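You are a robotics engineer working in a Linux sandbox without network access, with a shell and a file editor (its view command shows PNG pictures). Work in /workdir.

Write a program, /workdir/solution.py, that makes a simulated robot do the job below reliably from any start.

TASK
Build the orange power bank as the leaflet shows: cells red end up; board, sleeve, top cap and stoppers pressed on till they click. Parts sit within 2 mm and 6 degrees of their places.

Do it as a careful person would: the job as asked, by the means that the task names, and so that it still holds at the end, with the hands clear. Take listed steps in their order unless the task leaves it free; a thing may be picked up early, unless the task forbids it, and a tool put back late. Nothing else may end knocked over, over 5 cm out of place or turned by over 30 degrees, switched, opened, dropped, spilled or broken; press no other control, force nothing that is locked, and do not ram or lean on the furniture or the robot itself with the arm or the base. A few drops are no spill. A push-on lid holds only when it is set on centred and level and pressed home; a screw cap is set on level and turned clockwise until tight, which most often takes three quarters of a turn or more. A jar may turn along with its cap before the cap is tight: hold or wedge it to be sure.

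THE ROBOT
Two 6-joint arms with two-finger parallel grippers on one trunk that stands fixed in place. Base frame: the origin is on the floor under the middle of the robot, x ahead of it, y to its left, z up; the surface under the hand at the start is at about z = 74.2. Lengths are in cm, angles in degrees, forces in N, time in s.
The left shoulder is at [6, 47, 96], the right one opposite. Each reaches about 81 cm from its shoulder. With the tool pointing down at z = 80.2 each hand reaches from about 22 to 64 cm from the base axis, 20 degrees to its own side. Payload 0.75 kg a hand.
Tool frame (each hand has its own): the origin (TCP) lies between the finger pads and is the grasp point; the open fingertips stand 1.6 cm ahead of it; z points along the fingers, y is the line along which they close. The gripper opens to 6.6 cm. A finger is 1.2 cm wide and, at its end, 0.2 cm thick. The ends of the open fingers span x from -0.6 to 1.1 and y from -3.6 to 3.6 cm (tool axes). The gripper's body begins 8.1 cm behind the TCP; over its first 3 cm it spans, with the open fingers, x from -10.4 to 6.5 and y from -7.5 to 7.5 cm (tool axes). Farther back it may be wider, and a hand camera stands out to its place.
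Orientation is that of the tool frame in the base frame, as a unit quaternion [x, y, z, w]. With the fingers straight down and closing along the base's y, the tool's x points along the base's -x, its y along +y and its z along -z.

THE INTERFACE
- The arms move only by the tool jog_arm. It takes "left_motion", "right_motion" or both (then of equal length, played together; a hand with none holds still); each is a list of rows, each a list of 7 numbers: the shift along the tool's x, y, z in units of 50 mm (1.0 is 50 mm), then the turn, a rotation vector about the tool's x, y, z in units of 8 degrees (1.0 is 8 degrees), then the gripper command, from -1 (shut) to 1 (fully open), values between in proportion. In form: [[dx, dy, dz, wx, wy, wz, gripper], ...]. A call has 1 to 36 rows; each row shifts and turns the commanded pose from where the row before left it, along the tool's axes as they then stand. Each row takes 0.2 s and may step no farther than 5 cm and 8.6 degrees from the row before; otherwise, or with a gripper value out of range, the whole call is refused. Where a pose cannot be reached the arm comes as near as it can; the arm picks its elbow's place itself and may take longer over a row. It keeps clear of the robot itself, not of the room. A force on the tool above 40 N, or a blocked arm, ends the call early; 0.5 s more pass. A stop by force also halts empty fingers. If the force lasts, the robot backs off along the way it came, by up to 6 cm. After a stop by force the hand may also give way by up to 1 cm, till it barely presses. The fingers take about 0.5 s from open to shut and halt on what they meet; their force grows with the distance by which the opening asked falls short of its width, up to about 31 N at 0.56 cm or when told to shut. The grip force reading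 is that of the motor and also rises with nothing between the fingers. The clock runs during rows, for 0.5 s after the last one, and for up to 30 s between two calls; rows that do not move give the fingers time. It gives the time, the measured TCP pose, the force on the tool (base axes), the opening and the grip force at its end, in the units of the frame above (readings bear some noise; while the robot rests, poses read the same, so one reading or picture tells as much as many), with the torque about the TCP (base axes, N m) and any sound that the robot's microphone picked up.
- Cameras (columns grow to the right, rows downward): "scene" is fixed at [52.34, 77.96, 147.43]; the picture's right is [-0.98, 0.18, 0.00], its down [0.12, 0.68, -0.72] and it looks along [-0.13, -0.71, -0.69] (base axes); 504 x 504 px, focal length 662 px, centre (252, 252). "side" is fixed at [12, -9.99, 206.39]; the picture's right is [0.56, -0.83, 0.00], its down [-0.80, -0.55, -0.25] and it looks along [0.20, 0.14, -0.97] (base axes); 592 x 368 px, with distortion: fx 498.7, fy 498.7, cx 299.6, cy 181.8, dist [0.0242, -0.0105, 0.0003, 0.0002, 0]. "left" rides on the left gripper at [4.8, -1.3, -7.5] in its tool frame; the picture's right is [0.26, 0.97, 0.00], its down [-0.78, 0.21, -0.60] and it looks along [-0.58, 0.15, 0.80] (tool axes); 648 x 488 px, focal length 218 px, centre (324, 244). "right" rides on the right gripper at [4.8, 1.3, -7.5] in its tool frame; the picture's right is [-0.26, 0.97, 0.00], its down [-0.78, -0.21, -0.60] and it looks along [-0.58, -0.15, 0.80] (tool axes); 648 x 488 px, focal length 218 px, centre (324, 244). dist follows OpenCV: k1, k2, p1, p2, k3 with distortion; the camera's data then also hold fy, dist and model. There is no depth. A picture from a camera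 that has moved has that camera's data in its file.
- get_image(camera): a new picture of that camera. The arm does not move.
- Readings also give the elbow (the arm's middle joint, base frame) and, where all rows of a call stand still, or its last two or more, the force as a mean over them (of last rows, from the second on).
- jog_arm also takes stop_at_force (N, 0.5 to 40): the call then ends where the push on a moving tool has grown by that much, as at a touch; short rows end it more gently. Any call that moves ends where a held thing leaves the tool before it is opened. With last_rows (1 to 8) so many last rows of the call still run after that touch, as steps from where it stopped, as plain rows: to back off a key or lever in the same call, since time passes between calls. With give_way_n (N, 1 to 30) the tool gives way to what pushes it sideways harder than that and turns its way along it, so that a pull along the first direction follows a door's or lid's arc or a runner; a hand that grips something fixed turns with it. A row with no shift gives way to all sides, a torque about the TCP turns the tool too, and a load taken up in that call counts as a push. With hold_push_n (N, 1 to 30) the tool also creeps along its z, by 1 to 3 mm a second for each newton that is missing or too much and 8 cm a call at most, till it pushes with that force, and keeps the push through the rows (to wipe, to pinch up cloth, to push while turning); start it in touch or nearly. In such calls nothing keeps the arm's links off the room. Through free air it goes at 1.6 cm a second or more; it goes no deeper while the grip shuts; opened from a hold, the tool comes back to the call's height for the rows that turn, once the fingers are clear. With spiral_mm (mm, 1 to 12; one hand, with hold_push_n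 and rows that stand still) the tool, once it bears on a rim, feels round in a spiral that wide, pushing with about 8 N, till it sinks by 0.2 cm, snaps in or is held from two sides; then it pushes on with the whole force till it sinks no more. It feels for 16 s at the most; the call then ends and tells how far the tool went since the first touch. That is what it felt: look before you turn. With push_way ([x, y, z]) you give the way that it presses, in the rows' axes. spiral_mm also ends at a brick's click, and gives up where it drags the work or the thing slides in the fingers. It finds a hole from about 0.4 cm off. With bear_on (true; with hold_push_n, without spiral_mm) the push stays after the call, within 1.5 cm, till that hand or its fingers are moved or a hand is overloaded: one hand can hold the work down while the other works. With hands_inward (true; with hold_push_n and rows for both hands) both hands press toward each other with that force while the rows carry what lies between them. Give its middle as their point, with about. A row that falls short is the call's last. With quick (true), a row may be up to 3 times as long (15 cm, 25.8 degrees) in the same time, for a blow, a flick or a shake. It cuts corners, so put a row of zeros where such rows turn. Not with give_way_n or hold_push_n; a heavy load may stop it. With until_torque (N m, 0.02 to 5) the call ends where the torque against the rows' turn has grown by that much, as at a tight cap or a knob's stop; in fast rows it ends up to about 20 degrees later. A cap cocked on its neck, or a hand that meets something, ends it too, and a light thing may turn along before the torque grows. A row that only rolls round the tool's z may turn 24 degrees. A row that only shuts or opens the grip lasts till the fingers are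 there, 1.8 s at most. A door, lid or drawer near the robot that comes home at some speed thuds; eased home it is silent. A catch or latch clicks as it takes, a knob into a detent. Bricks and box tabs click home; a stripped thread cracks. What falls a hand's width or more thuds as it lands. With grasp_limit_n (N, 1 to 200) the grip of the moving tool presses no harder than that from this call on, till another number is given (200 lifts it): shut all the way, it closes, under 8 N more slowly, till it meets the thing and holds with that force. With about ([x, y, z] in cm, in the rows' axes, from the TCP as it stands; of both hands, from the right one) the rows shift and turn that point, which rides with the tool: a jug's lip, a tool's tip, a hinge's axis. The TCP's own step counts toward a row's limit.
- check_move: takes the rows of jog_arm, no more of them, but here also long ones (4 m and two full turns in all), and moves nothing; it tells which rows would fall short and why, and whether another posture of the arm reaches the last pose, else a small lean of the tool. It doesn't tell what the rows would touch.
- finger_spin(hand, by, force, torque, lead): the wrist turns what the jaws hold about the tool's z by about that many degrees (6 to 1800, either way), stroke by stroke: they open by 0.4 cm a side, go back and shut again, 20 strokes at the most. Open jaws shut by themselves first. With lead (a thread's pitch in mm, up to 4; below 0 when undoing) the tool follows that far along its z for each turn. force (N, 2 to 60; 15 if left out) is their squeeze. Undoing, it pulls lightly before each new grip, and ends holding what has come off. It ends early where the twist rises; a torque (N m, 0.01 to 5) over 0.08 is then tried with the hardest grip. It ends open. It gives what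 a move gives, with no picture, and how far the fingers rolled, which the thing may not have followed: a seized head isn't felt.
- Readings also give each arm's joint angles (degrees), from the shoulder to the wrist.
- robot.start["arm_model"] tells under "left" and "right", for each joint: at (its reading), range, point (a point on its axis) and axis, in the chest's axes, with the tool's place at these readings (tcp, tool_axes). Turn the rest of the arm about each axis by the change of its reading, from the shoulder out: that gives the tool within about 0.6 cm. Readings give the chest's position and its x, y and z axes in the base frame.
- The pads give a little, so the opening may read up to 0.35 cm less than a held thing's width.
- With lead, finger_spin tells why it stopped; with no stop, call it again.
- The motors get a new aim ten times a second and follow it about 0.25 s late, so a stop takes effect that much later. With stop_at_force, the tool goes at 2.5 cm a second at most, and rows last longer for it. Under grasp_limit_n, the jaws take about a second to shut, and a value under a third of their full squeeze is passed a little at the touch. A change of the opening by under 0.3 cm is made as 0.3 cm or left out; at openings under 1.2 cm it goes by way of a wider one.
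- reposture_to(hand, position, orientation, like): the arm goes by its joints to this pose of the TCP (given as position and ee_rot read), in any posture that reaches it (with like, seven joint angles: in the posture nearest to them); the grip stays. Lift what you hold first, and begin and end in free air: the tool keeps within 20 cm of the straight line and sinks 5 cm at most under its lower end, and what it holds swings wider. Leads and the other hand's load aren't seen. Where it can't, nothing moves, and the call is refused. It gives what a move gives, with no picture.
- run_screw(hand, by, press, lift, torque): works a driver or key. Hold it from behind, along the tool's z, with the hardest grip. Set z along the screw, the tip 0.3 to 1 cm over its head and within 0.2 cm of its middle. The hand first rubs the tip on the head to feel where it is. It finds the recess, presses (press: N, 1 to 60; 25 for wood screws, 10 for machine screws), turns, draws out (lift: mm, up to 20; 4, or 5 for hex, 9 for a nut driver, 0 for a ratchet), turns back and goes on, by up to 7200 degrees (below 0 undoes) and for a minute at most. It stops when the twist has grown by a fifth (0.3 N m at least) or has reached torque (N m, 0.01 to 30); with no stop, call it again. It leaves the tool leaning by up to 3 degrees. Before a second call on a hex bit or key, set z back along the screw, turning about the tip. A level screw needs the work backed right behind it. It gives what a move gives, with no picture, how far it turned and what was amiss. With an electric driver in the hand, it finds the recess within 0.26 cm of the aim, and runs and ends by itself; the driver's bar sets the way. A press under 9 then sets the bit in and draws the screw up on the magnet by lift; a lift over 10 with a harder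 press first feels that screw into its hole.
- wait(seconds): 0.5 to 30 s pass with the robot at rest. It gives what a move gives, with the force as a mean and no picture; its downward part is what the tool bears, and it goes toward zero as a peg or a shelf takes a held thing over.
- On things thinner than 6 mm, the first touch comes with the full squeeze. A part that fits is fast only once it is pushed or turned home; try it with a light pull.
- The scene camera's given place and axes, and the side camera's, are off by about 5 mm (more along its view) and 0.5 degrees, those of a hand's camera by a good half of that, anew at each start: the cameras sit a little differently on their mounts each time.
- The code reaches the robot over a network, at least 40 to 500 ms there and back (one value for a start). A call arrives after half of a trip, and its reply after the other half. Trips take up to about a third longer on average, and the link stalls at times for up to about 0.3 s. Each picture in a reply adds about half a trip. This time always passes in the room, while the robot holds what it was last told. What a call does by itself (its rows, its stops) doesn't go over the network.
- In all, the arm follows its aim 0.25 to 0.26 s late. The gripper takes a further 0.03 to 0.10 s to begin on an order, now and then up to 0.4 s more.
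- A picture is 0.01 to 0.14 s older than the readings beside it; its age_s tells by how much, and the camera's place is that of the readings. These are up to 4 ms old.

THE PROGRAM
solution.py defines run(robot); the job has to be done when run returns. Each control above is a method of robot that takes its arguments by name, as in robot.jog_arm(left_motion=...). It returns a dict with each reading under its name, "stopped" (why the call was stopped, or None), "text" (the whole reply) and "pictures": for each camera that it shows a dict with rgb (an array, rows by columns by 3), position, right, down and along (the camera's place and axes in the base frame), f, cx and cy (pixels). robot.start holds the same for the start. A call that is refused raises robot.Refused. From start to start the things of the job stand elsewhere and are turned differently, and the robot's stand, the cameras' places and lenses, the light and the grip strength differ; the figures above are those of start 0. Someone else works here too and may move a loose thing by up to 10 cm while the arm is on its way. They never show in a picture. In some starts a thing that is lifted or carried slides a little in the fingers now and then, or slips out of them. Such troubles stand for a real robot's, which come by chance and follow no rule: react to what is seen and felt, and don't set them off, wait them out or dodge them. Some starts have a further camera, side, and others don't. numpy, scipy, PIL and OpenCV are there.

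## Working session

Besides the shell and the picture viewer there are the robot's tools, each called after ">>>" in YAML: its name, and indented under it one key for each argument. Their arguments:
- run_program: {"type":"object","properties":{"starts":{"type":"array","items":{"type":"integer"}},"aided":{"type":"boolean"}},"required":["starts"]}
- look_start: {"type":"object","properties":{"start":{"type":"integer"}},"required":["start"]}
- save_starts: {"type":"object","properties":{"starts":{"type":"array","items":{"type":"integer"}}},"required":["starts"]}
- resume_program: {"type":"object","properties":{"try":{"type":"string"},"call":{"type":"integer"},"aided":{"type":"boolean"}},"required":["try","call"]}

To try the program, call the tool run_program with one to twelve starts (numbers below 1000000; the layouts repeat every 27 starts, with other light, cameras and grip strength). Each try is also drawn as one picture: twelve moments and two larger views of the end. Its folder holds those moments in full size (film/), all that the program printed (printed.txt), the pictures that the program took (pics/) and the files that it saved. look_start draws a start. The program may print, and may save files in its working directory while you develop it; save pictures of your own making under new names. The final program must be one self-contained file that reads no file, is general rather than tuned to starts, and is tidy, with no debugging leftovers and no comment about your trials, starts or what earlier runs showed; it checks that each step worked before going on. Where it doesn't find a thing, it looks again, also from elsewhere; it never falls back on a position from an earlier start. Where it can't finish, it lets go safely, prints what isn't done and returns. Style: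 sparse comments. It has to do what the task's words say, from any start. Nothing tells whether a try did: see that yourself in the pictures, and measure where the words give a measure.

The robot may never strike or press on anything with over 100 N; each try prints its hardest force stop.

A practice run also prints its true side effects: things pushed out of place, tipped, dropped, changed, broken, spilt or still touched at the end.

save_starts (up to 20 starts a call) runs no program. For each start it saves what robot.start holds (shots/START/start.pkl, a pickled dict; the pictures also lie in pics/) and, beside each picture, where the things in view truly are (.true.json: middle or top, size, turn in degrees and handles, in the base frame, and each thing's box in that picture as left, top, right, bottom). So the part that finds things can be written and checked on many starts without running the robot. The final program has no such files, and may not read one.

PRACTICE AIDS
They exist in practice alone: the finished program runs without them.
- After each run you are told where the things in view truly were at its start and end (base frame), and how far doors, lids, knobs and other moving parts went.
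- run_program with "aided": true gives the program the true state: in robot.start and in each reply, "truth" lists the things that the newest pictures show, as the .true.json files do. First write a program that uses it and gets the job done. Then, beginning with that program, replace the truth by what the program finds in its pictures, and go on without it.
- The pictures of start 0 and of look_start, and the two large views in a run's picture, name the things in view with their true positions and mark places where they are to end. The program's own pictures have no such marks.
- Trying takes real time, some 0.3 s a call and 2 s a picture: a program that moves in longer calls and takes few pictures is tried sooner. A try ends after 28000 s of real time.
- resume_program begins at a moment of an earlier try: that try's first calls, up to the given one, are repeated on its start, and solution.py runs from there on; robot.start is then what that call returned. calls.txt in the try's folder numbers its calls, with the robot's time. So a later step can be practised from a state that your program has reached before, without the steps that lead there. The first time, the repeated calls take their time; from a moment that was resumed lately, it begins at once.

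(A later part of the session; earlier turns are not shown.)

```bash
cd /workdir && ./sm 041 | cut -c1-150
```

```text
--- runs/041_start195
39:== restage carrier left 18.3 [45.39 17.2 74.2 ] -> [29.9 7.55 74.2 ] [0. 0. 1.] lean 0 skew 0
129:== restage cell left 32.6 [60.73 43.31 75.1 ] -> [38.71 27.17 75.1 ] [0. 1. 0.] lean 6 skew 0
137:== restage cell left 11.6 [38.91 26.9 75.11] -> [35.9 25.55 74.2 ] [0. 0. 1.] lean 36 skew 0
195:== restage sleeve right 49.3 [52.45 2.89 76.8 ] -> [46.4 -2.8 76.8] [0. 1. 0.] lean 32 skew 0
197:== restage sleeve left 52.2 [52.45 2.89 76.8 ] -> [34.03 21.35 76.8 ] [0. 1. 0.] lean 52 skew 0
205:== restage sleeve left 15.0 [34. 21.39 76.88] -> [46.4 12.05 74.2 ] [0. 0. 1.] lean 45 skew 0
265:== restage stopper left 15.5 [28.42 2.33 74.2 ] -> [37.4 24.05 74.2 ] [0. 0. 1.] lean 18 skew 20
--- runs/041_start196
37:== restage carrier left 11.0 [33.07 33.36 74.21] -> [32.9 27.2 74.2] [0. 0. 1.] lean 6 skew 0
175:== restage sleeve left 13.3 [48.12 -2.45 76.79] -> [40.4 12.2 74.2] [0. 0. 1.] lean 45 skew 0
235:== restage stopper left 42.3 [58.74 5.99 74.55] -> [39.5 12.2 74.7] [-1. 0. 0.] lean 30 skew -10
--- runs/041_start206
52:== restage carrier left 21.0 [53.12 5.9 74.2 ] -> [27.05 4.4 74.2 ] [0. 0. 1.] lean 12 skew 0
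142:== restage cell left 14.0 [57.88 -5.17 74.2 ] -> [33.05 23.9 74.2 ] [0. 0. 1.] lean 48 skew 0
201:== restage sleeve left 13.8 [42.87 9.62 76.83] -> [42.05 11.9 74.2 ] [0. 0. 1.] lean 32 skew 0
288:== restage stopper left 37.1 [59.78 9.66 74.67] -> [43.71 16.98 74.7 ] [-1. 0. 0.] lean 24 skew 0
300:== stopper 2 15.1 [43.48 17.01 74.78] lean 48 1.8 2.0
341:!! stopper 2 the stopper does not go in
354:== stopper 2 15.2 [43.57 16.85 74.78] lean 48 1.8 2.0
--- runs/041_start210
42:== restage carrier left 9.4 [47.4 6.83 74.2 ] -> [39.2 13.25 74.2 ] [0. 0. 1.] lean 6 skew 0
164:== restage board left 10.2 [57.77 4.71 74.2 ] -> [33.2 29.75 74.2 ] [0. 0. 1.] lean 24 skew 0
189:== restage sleeve left 18.5 [59.98 36.57 76.81] -> [30.2 34.25 74.2 ] [0. 0. 1.] lean 32 skew 0
274:== restage stopper right 65.2 [57.76 -2.63 74.71] -> [26.12 -0.67 74.7 ] [-1. 0. 0.] lean 30 skew 0
276:== restage stopper right 64.2 [57.76 -2.63 74.71] -> [26.22 -0.55 74.7 ] [-1. 0. 0.] lean 30 skew 0
288:== restage stopper left 52.5 [26.38 -0.36 74.73] -> [25.4 3.73 74.7 ] [-1. 0. 0.] lean 6 skew 0
300:== restage stopper left 52.8 [24.99 4.18 74.74] -> [33.62 26.33 74.7 ] [-1. 0. 0.] lean 6 skew 0
312:== restage stopper left 53.3 [25.13 19.2 74.72] -> [29. 24.27 74.7 ] [-1. 0. 0.] lean 6 skew 0
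324:== restage stopper left 53.0 [28.15 23.66 74.73] -> [25.4 18.73 74.7 ] [-1. 0. 0.] lean 6 skew 0
336:== stopper 2 15.8 [25.43 18.58 74.74] lean 48 1.8 2.0
380:!! stopper 2 the stopper does not go in
392:== stopper 2 16.0 [53.83 38.23 74.74] lean 48 1.8 2.0
439:!! stopper 2 the stopper does not go in
451:== stopper 2 15.4 [25.46 18.65 74.74] lean 48 1.8 2.0
--- runs/041_start212
38:== restage carrier left 15.1 [41.45 16.76 74.2 ] -> [52.7 39.2 74.2] [0. 0. 1.] lean 6 skew 0
48:== cell 1 1.1 [50.94 23.13 74.2 ] lean 0 1.8 0.0
52: TEXT stopped in row 5 (left hand): the held thing left the tool
53:!! cell 1 the cell did not come up with the hand
89:== cell 1 1.1 [51.04 23.11 74.19] lean 0 1.8 0.0
219:== restage board left 9.3 [53.44 -1.87 74.21] -> [39.2 12.2 74.2] [0. 0. 1.] lean 30 skew 0
244:== restage sleeve left 13.3 [58.22 8.84 76.82] -> [40.7 12.2 74.2] [0. 0. 1.] lean 45 skew 0
270:== top cap 8.5 [24.64 28.23 74.2 ] lean 0 5.2 0.0
299:!! top cap the cap is not seen in the fingers
308:== top cap 5.8 [39.37 12.06 74.21] lean 0 5.2 0.0
--- runs/041_start213
36:== restage carrier left 10.5 [51.2 22.4 74.21] -> [33.8 28.55 74.2 ] [0. 0. 1.] lean 6 skew 0
46:== cell 1 0.8 [51.03 40.02 74.2 ] lean 0 1.8 0.0
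50: TEXT stopped in row 5 (left hand): the held thing left the tool
51:!! cell 1 the cell did not come up with the hand
66:== cell 1 0.8 [51.02 39.92 74.19] lean 0 1.8 0.0
202:== restage sleeve left 41.5 [47.77 -0.45 76.8 ] -> [39.03 12.87 76.8 ] [0. 1. 0.] lean 32 skew -10
210:== restage sleeve left 12.7 [39.24 12.87 76.86] -> [42.8 15.05 74.2 ] [0. 0. 1.] lean 32 skew 0
237:== top cap 6.5 [30.12 41.75 74.21] lean 0 5.2 0.0
242: TEXT stopped in row 6 (left hand): the held thing left the tool
243:!! top cap the arm was stopped on its way
252:== top cap 7.4 [35.46 39.46 74.25] lean 0 5.2 0.0
--- runs/041_start214
36:== restage carrier left 14.4 [42.83 9.22 74.21] -> [24.8 7.25 74.2 ] [0. 0. 1.] lean 0 skew 0
91:== cell 4 1.8 [46.68 28.45 74.2 ] lean 0 1.8 0.0
96: TEXT stopped in row 10 (left hand): the held thing left the tool
97:!! cell 4 the arm was stopped on its way
110:== cell 4 2.2 [28.51 41.48 74.2 ] lean 0 1.8 0.0
145:== restage cell left 11.2 [50.22 15.73 75.15] -> [39.8 13.25 74.2 ] [0. 0. 1.] lean 30 skew 0
187:== restage board left 5.6 [40.93 -5.92 74.21] -> [39.8 13.25 74.2 ] [0. 0. 1.] lean 12 skew 0
212:== restage sleeve left 14.6 [59.02 13.33 76.8 ] -> [41.3 11.75 74.2 ] [0. 0. 1.] lean 45 skew 0
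--- runs/041_start215
68:== restage carrier left 12.8 [48.32 1.79 74.2 ] -> [26.3 6.95 74.2 ] [0. 0. 1.] lean 12 skew 0
191:== restage board right 19.5 [56.94 -3.25 74.21] -> [38.3 -3.55 74.2 ] [0. 0. 1.] lean 24 skew 0
193:== restage board right 19.0 [56.94 -3.25 74.21] -> [38.3 -3.55 74.2 ] [0. 0. 1.] lean 24 skew 0
201:== restage board left 6.7 [38.34 -3.37 74.2 ] -> [32.3 26.45 74.2 ] [0. 0. 1.] lean 6 skew 0
227:== restage sleeve right 24.6 [43.17 17.32 76.83] -> [41.3 6.95 74.2 ] [0. 0. 1.] lean 38 skew 0
252:== top cap 6.3 [33.42 37.94 74.2 ] lean 0 5.2 0.0
257: TEXT stopped in row 15 (left hand): the held thing left the tool
258:!! top cap the arm was stopped on its way
288:== top cap 6.7 [38.77 22.49 75.19] lean 0 5.2 0.0
349:== restage stopper left 56.2 [57.71 6.18 74.7 ] -> [43.7 15.95 74.7 ] [-1. 0. 0.] lean 24 skew 0
361:== restage stopper left 51.6 [39.89 13.49 74.73] -> [35.9 29.45 74.7 ] [-1. 0. 0.] lean 6 skew 0
373:== restage stopper left 33.8 [29.86 23.05 74.74] -> [32.46 33.03 74.7 ] [-1. 0. 0.] lean 6 skew 0
385:== restage stopper left 14.9 [32.61 32.89 74.74] -> [35.3 29.45 74.2 ] [0. 0. 1.] lean 48 skew 0
399:== restage stopper left 51.6 [39.66 13.07 74.72] -> [35.3 28.85 74.7 ] [-1. 0. 0.] lean 6 skew 0
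411:== restage stopper left 15.1 [35.27 28.98 74.75] -> [29.3 23.45 74.2 ] [0. 0. 1.] lean 48 skew 0
423:== restage stopper left 15.2 [31.95 26.99 74.74] -> [29.3 23.45 74.2 ] [0. 0. 1.] lean 48 skew 0
435:== restage stopper left 15.6 [32.24 32.09 74.76] -> [35.3 29.45 74.2 ] [0. 0. 1.] lean 48 skew 0
447:== restage stopper left 52.0 [35.66 29.77 74.74] -> [29.82 23.75 74.7 ] [-1. 0. 0.] lean 6 skew 0
459:== restage stopper left 52.4 [32.04 26.09 74.75] -> [32.14 33.03 74.7 ] [-1. 0. 0.] lean 12 skew 0
471:== restage stopper left 20.5 [32.04 33.06 74.76] -> [29.3 23.45 74.2 ] [0. 0. 1.] lean 48 skew 0
--- runs/041_start237
43:== restage carrier left 9.6 [47.41 6.82 74.2 ] -> [39.2 13.1 74.2] [0. 0. 1.] lean 6 skew 0
166:== restage board left 10.3 [57.76 4.69 74.2 ] -> [33.2 29.6 74.2] [0. 0. 1.] lean 24 skew 0
192:== restage sleeve left 18.6 [60.01 36.55 76.81] -> [30.2 35.6 74.2] [0. 0. 1.] lean 45 skew 0
277:== shove stopper left 24.0 [59.46 -0.75 74.73] [-2.83 -3.37 0. ] lean 42
302:!! stopper 2 the stopper cannot be reached
325:== shove stopper right 52.5 [59.22 -2.49 74.65] [ 1.45 -2.51 0. ] lean 36
427:== restage stopper right 15.5 [60.28 -6.05 73.99] -> [25.7 -1.9 74.2] [0. 0. 1.] lean 30 skew 0
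439:== restage stopper left 51.8 [25.7 -1.54 74.74] -> [33.2 26. 74.7] [-1. 0. 0.] lean 6 skew 0
451:== stopper 2 17.6 [33.26 25.72 74.74] lean 42 1.8 2.0
495:!! stopper 2 the stopper does not go in
507:== restage stopper left 33.8 [31.6 24.57 74.74] -> [27.04 23.02 74.7 ] [-1. 0. 0.] lean 6 skew 0
--- runs/041_start264
43:== restage carrier left 9.1 [47.36 6.88 74.2 ] -> [40.7 13.4 74.2] [0. 0. 1.] lean 6 skew 0
166:== restage board left 10.2 [57.69 4.76 74.18] -> [33.2 29.9 74.2] [0. 0. 1.] lean 24 skew 0
190:== restage sleeve left 18.4 [59.94 36.59 76.8 ] -> [30.2 34.4 74.2] [0. 0. 1.] lean 32 skew 0
250:== shove stopper left 19.1 [59.35 -0.71 74.73] [-4.44 -5.29 0. ] lean 42
252:!! stopper 2 the stopper is not where it was
275:== shove stopper left 23.0 [59.21 -1.24 74.68] [-2.83 -3.37 0. ] lean 42
555:!! stopper 2 no stopper is to be found
871:!! stopper 2 no stopper is to be found
1167:!! stopper 2 the stopper cannot be reached
1485:!! stopper 2 no stopper is to be found
1530:!! stopper 2 the stopper cannot be reached
```

```bash
cd /workdir && grep -v "inspect" runs/041_start215/log.txt | grep -v "^ \[" | awk '/restage stopper/{f=1} f' | cut -c1-125 | head -75; grep -n "hint stopper" runs/041_start215/log.txt | head -30 | cut -c1-110
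```

```text
== restage stopper left 56.2 [57.71  6.18 74.7 ] -> [43.7  15.95 74.7 ] [-1.  0.  0.] lean 24 skew 0
  see stopper #134 [-0.02 -0.01 -0.01] [-0.2 -0.1  1.5] 0.80 66
  grip [0.28 0.22 0.14] [-0.27 -0.17  0.21] 1.03 32.8 bias [[ 0.29  0.21 -0.96 -0.1   0.17  0.  ]
  put (array([39.96, 13.53, 74.7 ]), array([-1.,  0.,  0.]))
  held stopper #135 [ 0.05 -0.04  0.04] [-0.1 -0.4  0.3] 0.80 22
  see stopper #136 [ 0.03  0.   -0.01] [ 0.3 -0.1  0.9] 0.82 67
     hint stopper [39.73 12.91 74.73] [-1.  0. -0.] 0.74 308
== restage stopper left 51.6 [39.89 13.49 74.73] -> [35.9  29.45 74.7 ] [-1.  0.  0.] lean 6 skew 0
  see stopper #141 [-0.01  0.01 -0.01] [0.1 0.1 0.1] 0.83 66
  grip [ 0.05 -0.04  0.  ] [-0.04 -0.24  0.18] 1.62 33.4 bias [[ 0.03 -0.01 -0.47 -0.01  0.05  0.04]
  put (array([29.82, 23.15, 74.7 ]), array([-1.,  0.,  0.]))
  held stopper #142 [ 0.07 -0.01 -0.14] [-1.  -2.1  0. ] 0.84 42
  see stopper #143 [-0.07 -0.01  0.  ] [ 0.2  0.2 -0.1] 0.90 64
     hint stopper [29.34 23.35 74.74] [-1. -0. -0.] 0.79 328
== restage stopper left 33.8 [29.86 23.05 74.74] -> [32.46 33.03 74.7 ] [-1.  0.  0.] lean 6 skew 0
  see stopper #148 [ 0.03 -0.01 -0.02] [ 0.2 -0.1 -0.1] 0.90 66
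  grip [-0.15  0.02  0.  ] [ 0.07 -0.05 -0.15] 1.62 32.8 bias [[ 0.07  0.34 -0.26  0.04  0.01 -0.05]
  put (array([32.46, 33.03, 74.7 ]), array([-1.,  0.,  0.]))
  held stopper #149 [-0.01  0.03 -0.13] [ 3.8 -0.9  0.2] 0.90 41
  see stopper #150 [-0.   -0.12  0.  ] [ 0.3  0.1 -0. ] 0.83 65
     hint stopper [32.45 32.31 74.74] [-1.  0. -0.] 0.83 306
== restage stopper left 14.9 [32.61 32.89 74.74] -> [35.3  29.45 74.2 ] [0. 0. 1.] lean 48 skew 0
  see stopper #155 [0.02 0.11 0.01] [0.3 0.  1.3] 0.90 57
  grip [ 0.04 -0.03  0.02] [ 0.01 -0.48  0.63] 1.62 33.2 bias [[-0.3   0.3  -0.32 -0.06  0.1  -0.02]
  put (array([30.8 , 27.35, 74.7 ]), array([-1.,  0.,  0.]))
  held stopper #156 [ 0.    0.02 -0.03] [10.9  0.   0. ] 0.80 24
  put (array([39.8 , 12.95, 74.2 ]), array([0., 0., 1.]))
  held stopper #157 [-0.04 -0.04 -0.13] [-1.3  1.2 -0.2] 0.72 24
  see stopper #158 [-0.03  0.06 -0.  ] [ 0.   0.  -0.4] 0.60 54
     hint stopper [39.23 12.65 74.72] [-1. -0. -0.] 0.79 294
== restage stopper left 51.6 [39.66 13.07 74.72] -> [35.3  28.85 74.7 ] [-1.  0.  0.] lean 6 skew 0
  see stopper #163 [ 0.02  0.   -0.02] [0.2 0.  0.9] 0.83 66
  grip [ 0.04 -0.02 -0.06] [-0.08 -0.2   0.35] 1.62 33.3 bias [[-0.02 -0.07 -0.22  0.04 -0.05 -0.11]
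  put (array([35.3 , 28.85, 74.7 ]), array([-1.,  0.,  0.]))
  held stopper #164 [ 0.03 -0.04 -0.13] [-2.3 -0.1  0.5] 0.77 41
  see stopper #165 [-0.02  0.03 -0.02] [ 0.2 -0.2 -0.7] 0.79 64
     hint stopper [35.28 29.58 74.75] [-1. -0.  0.] 0.77 322
== restage stopper left 15.1 [35.27 28.98 74.75] -> [29.3  23.45 74.2 ] [0. 0. 1.] lean 48 skew 0
  see stopper #170 [-0.01 -0.02  0.  ] [-0.  -0.1  1.5] 0.95 57
  grip [ 0.02 -0.08 -0.  ] [ 0.05 -0.35 -0.22] 1.62 33.0 bias [[-0.14  0.16 -0.1  -0.06  0.03 -0.12]
  put (array([32.  , 26.97, 74.7 ]), array([-1.,  0.,  0.]))
  held stopper #171 [ 0.01 -0.02 -0.01] [ 0.   0.1 -0. ] 0.85 24
  see stopper #172 [-0.09  0.2   0.01] [0.2 0.3 1.8] 0.91 57
     hint stopper [32.26 26.47 74.74] [-1.  0. -0.] 0.72 313
== restage stopper left 15.2 [31.95 26.99 74.74] -> [29.3  23.45 74.2 ] [0. 0. 1.] lean 48 skew 0
  see stopper #177 [-0.    0.11 -0.01] [0.4 0.3 0.9] 0.90 58
  grip [-0.01  0.09 -0.01] [-0.34 -0.13  0.06] 1.62 33.1 bias [[-0.05  0.08 -0.39 -0.05  0.04 -0.14]
  put (array([32.02, 31.96, 74.67]), array([-0.94,  0.  ,  0.34]))
  held stopper #178 [-0.   -0.    0.05] [-0.4  0.4  0.1] 1.00 25
  see stopper #179 [-0.02 -0.06 -0.01] [ 0.2 -0.2  1.7] 0.83 68
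     hint stopper [32.55 32.6  74.76] [-1. -0.  0.] 0.70 321
== restage stopper left 15.6 [32.24 32.09 74.76] -> [35.3  29.45 74.2 ] [0. 0. 1.] lean 48 skew 0
  see stopper #184 [-0.01 -0.01  0.01] [-0.  -0.   2.7] 0.88 55
  grip [-0.   -0.02 -0.03] [ 0.53 -0.22  0.17] 1.62 33.3 bias [[ 0.14  0.24 -0.42  0.02  0.03 -0.07]
  put (array([35.7 , 29.85, 74.67]), array([-0.94,  0.  ,  0.34]))
  held stopper #185 [-0.02 -0.01 -0.03] [-1.8  2.2 -0.2] 0.58 26
  see stopper #186 [ 0.09  0.05 -0.  ] [ 0.2 -0.   0.1] 0.77 66
     hint stopper [35.23 29.35 74.74] [-1.  0. -0.] 0.77 318
== restage stopper left 52.0 [35.66 29.77 74.74] -> [29.82 23.75 74.7 ] [-1.  0.  0.] lean 6 skew 0
  see stopper #191 [-0.   -0.   -0.02] [0.2 0.  0.1] 0.87 67
  grip [-0.02 -0.02 -0.02] [-0.08 -0.02  0.24] 1.62 32.8 bias [[ 0.06  0.13 -0.05 -0.07 -0.02  0.05]
  put (array([32.  , 25.93, 74.7 ]), array([-1.,  0.,  0.]))
  held stopper #192 [-0.01 -0.05 -0.12] [-2.1  0.9  0.2] 0.78 41
  see stopper #193 [ 0.04  0.02 -0.01] [ 0.2 -0.3 -0.7] 0.83 65
     hint stopper [32.35 26.6  74.75] [-1.  0. -0.] 0.74 296
== restage stopper left 52.4 [32.04 26.09 74.75] -> [32.14 33.03 74.7 ] [-1.  0.  0.] lean 12 skew 0
  see stopper #198 [-0.01 -0.   -0.02] [ 0.5 -0.1  0.2] 0.82 82
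  grip [-0.02 -0.02  0.05] [-0.26 -0.09 -0.11] 1.62 32.9 bias [[ 0.    0.16 -0.25 -0.08 -0.13 -0.13]
  put (array([32.14, 33.03, 74.7 ]), array([-1.,  0.,  0.]))
  held stopper #199 [ 0.03 -0.02  0.07] [-5.2 -1.6 -0.4] 0.77 56
  see stopper #200 [-0.05 -0.03 -0.01] [ 0.1 -0.1  0.4] 0.93 51
     hint stopper [32.21 32.48 74.76] [-1.  0. -0.] 0.83 295
== restage stopper left 20.5 [32.04 33.06 74.76] -> [29.3  23.45 74.2 ] [0. 0. 1.] lean 48 skew 0
  see stopper #205 [ 0.01 -0.01  0.01] [0.4 0.1 1.3] 0.84 57
  grip [0.07 0.   0.03] [ 0.12 -0.3   0.21] 1.62 33.2 bias [[-0.11  0.18 -0.08 -0.08 -0.07 -0.09]
22:     hint stopper [52.51 11.78 74.79] [0. 0. 1.] 0.81 161
23:     hint stopper [55.45 31.77 74.8 ] [ 0. -0.  1.] 0.77 183
24:     hint stopper [53.52 11.56 74.8 ] [ 0. -0.  1.] 0.09 218
29:     hint stopper [20.07 20.05 74.9 ] [-0.  1. -0.] 0.27 159
30:     hint stopper [24.37 39.93 74.53] [-1.   -0.   -0.03] 0.48 263
31:     hint stopper [19.99 28.43 74.5 ] [-1.  0. -0.] 0.32 180
32:     hint stopper [19.45 46.19 74.6 ] [ 0. -0. -1.] 0.35 76
33:     hint stopper [57.86 -8.82 74.6 ] [-0.  0.  1.] 0.33 190
34:     hint stopper [19.97 50.04 74.6 ] [0. 0. 1.] 0.36 89
35:     hint stopper [20.19 -1.77 74.9 ] [ 0.  1. -0.] 0.38 216
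36:     hint stopper [55.42 31.76 74.79] [ 0. -0.  1.] 0.71 217
41:     hint stopper [24.45 40.39 74.7 ] [-1.  0. -0.] 0.41 300
42:     hint stopper [24.38 40.42 74.78] [-0.24  0.04 -0.97] 0.48 320
47:     hint stopper [20.07 20.05 74.9 ] [-0.  1. -0.] 0.27 159
48:     hint stopper [19.99 28.43 74.5 ] [-1.  0. -0.] 0.32 180
49:     hint stopper [19.45 46.19 74.6 ] [ 0. -0. -1.] 0.35 76
50:     hint stopper [57.86 -8.82 74.6 ] [-0.  0.  1.] 0.33 190
51:     hint stopper [19.97 50.04 74.6 ] [0. 0. 1.] 0.36 89
52:     hint stopper [20.19 -1.77 74.9 ] [ 0.  1. -0.] 0.38 216
53:     hint stopper [38.07 -2.24 74.8 ] [-0. -0. -1.] 0.47 217
54:     hint stopper [37.45 -2.81 75.1 ] [-0.  1. -0.] 0.58 41
59:     hint stopper [20.07 20.05 74.9 ] [-0.  1. -0.] 0.27 159
60:     hint stopper [19.99 28.43 74.5 ] [-1.  0. -0.] 0.32 180
61:     hint stopper [19.45 46.19 74.6 ] [ 0. -0. -1.] 0.35 76
62:     hint stopper [57.86 -8.82 74.6 ] [-0.  0.  1.] 0.33 190
63:     hint stopper [19.97 50.04 74.6 ] [0. 0. 1.] 0.36 89
64:     hint stopper [20.19 -1.77 74.9 ] [ 0.  1. -0.] 0.38 216
65:     hint stopper [20.06 38.72 74.6 ] [-0. -0.  1.] 0.29 148
281:     hint stopper [20.52 14.71 74.9 ] [ 0.  1. -0.] 0.64 32
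282:     hint stopper [58.18  7.12 74.7 ] [-1. -0. -0.] 0.50 85
```

```bash
cd /workdir && sed -n 336,380p runs/041_start210/log.txt | cut -c1-110; sed -n 451,480p runs/041_start210/log.txt | cut -c1-110
```

```text
== stopper 2 15.8 [25.43 18.58 74.74] lean 48 1.8 2.0
  see stopper #149 [-0.05 -0.09  0.  ] [ 0.3 -0.2  1.7] 0.84 56
  grip [ 0.07 -0.05  0.  ] [ 0.31 -0.26 -0.26] 1.61 32.9 bias [[ 0.03  0.18 -0.21 -0.03  0.12  0.03]
 [-0.01  0.01 -0.33  0.1   0.03  0.07]]
  held stopper #150 [-0.01  0.03  0.07] [ 1.4  0.3 -0.1] 0.99 24
  stack stack #150 [ 0.02 -0.14  0.02] [-0.  0.  0.] 0.69 94
  above [ 0.04 -0.04  0.04]
  enter [ 0.18 -0.03  0.47] [-8.3  6.6  9.7]
  held stopper #151 [ 0.   -0.01 -0.  ] [-0.7 -0.2  0. ] 1.00 26
  stack stack #151 [0.05 0.04 0.01] [ 0.   0.  -0.9] 0.81 111
  above [-0.05 -0.05 -0.  ]
  enter [ 0.07 -0.11  0.54] [-7.6  5.4  8.5]
  rise 0.02
  held stopper #152 [-0.  0.  0.] [ 0.1  0.  -0. ] 1.00 26
  stack stack #152 [ 0.03 -0.06  0.01] [ 0.   0.  -0.1] 0.81 122
  above [ 0.01 -0.03  0.02]
  enter [ 0.12 -0.11  0.4 ] [-7.5  7.2 10.3]
  held stopper #153 [-0.  0.  0.] [-0.  -0.  -0.1] 1.00 26
  stack stack #153 [ 0.08 -0.04  0.02] [ 0.   0.  -0.5] 0.81 123
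  above [0.05 0.02 0.07]
  enter [ 0.07 -0.11  0.36] [-5.4  4.6  9.3]
  lower [0.11 0.19 0.4 ] [-1.   3.  10.4]
  held stopper #154 [-0.01  0.03  0.04] [ 0.4  0.1 -0.1] 0.99 26
  seen [ 0.2  -0.03  0.46 -0.62 -0.27  0.41]
  held stopper #155 [ 0.   -0.02 -0.02] [-0.4 -0.1  0. ] 1.00 26
  stack stack #155 [ 0.06 -0.06  0.01] [ 0.   0.  -0.4] 0.81 116
  above [-0.    0.02 -0.02]
  enter [ 0.14 -0.06  0.51] [-7.4  4.9  8. ]
  held stopper #156 [ 0.   -0.   -0.01] [ 0.  0. -0.] 1.00 26
  stack stack #156 [ 0.06 -0.03  0.02] [ 0.   0.  -0.2] 0.80 122
  above [-0.01  0.02 -0.04]
  enter [ 0.04 -0.1   0.5 ] [-7.   6.3  8.9]
  held stopper #157 [ 0.   -0.   -0.01] [-0.1  0.   0. ] 1.00 26
  stack stack #157 [ 0.04 -0.01  0.01] [ 0.   0.  -0.2] 0.82 122
  above [-0.01  0.06  0.  ]
  enter [ 0.06 -0.09  0.42] [-6.1  6.4  8.9]
  held stopper #158 [ 0. -0. -0.] [0.1 0.1 0.1] 1.00 26
  stack stack #158 [ 0.04 -0.05  0.01] [ 0.   0.  -0.2] 0.82 123
  above [-0.1   0.07 -0.1 ]
  enter [ 0.19 -0.11  0.51] [-7.4  6.4  9.2]
  held stopper #159 [-0. -0.  0.] [-0.1 -0.  -0. ] 1.00 26
  stack stack #159 [ 0.03 -0.04  0.01] [ 0.   0.  -0.1] 0.81 122
  above [-0.03  0.03  0.05]
  enter [ 0.18 -0.13  0.5 ] [-7.6  5.8  8.1]
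!!  stopper 2 the stopper does not go in
== stopper 2 15.4 [25.46 18.65 74.74] lean 48 1.8 2.0
  see stopper #194 [-0.03 -0.06 -0.  ] [ 0.3 -0.1  0. ] 0.84 64
  grip [0.01 0.09 0.01] [ 0.33 -0.15 -0.07] 1.61 32.6 bias [[ 0.05  0.11 -0.18  0.2   0.   -0.3 ]
 [ 0.11  0.18 -0.24  0.44 -0.01 -0.02]]
  held stopper #195 [-0.02  0.09 -0.  ] [2.4 0.5 0.1] 0.98 24
  stack stack #195 [ 0.03 -0.06  0.02] [-0.   0.  -0.1] 0.78 92
  above [-0.07 -0.03  0.01]
  enter [-0.02  0.06  0.25] [-5.4  2.7  5.2]
  lower [-0.02  0.04  0.25] [-0.3  0.8  4.2]
  held stopper #196 [-0.01  0.03  0.06] [-0.4 -0.1  0.1] 0.99 26
  seen [ 0.03  0.05  0.32 -0.16 -0.03  0.19]
   push 6 [-2.6  1.1 11.4] [ 0.02  0.01 -0.06] 0.56 False
   push 12 [-0.7  0.4 16.4] [ 0.04  0.03 -0.09] 0.52 False
   push 18 [ 0.7 -0.4 21.3] [ 0.02  0.01 -0.1 ] 0.52 False
   push 24 [ 1.3 -0.7 27.3] [ 0.03  0.01 -0.1 ] 0.52 False
  stack stack #197 [ 0.04 -0.03  0.02] [0.  0.  0.1] 0.80 135
  placed stopper #199 [-0.05  0.08  0.19] [ 1.1 -0.3 -4.1] 0.89 160
   push 6 [ 0.7 -0.2 13.5] [-0.    0.01 -0.03] 0.47 False
   push 12 [ 2.6 -2.4 18.8] [ 0.   -0.01 -0.07] 0.44 False
   push 18 [ 3.8 -3.  27.8] [-0.01  0.   -0.11] 0.40 False
  pushed 0.23 [ 0.7 -0.1  3.1] False
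  stack stack #200 [0.02 0.06 0.01] [-0.   0.1 -0.6] 0.93 97
  placed stopper #202 [-0.01 -0.01  0.2 ] [-0.3 -1.2  0.7] 0.84 166
   push 6 [ 1.4 -2.  14.9] [-0.02  0.01 -0.04] 0.46 False
   push 12 [ 2.6 -1.4 22.3] [-0.03  0.01 -0.07] 0.43 False
   TEXT heard: snap
   push 18 [ 2.4 -3.2 29.5] [-0.06  0.07 -0.14] 0.37 True
  pushed 0.13 [ 2.6 -2.5  4. ] True
  stack stack #203 [ 0.   -0.02  0.  ] [-0.   0.1 -0.1] 0.94 98
  placed stopper #203 [ 0.   -0.03  0.  ] [ 0.  -0.   0.5] 0.82 55
```

```bash
cd /workdir && ls && wc -l src/* && ./sm 041 | head -80
```

```text
__pycache__
build.py
dev
lg
mont.py
pics
runs
shots
sm
solution.py
src
src_v1
start0
v
      0 src/__pycache__
    128 src/a_geom.py
    105 src/b_kin.py
    162 src/c_arm.py
    269 src/d_shapes.py
    224 src/e_vision.py
    162 src/f_calib.py
    295 src/g_plan.py
    223 src/h_hand.py
    438 src/i_table.py
    496 src/j_task.py
   2502 totalwc: src/__pycache__: Is a directory
```

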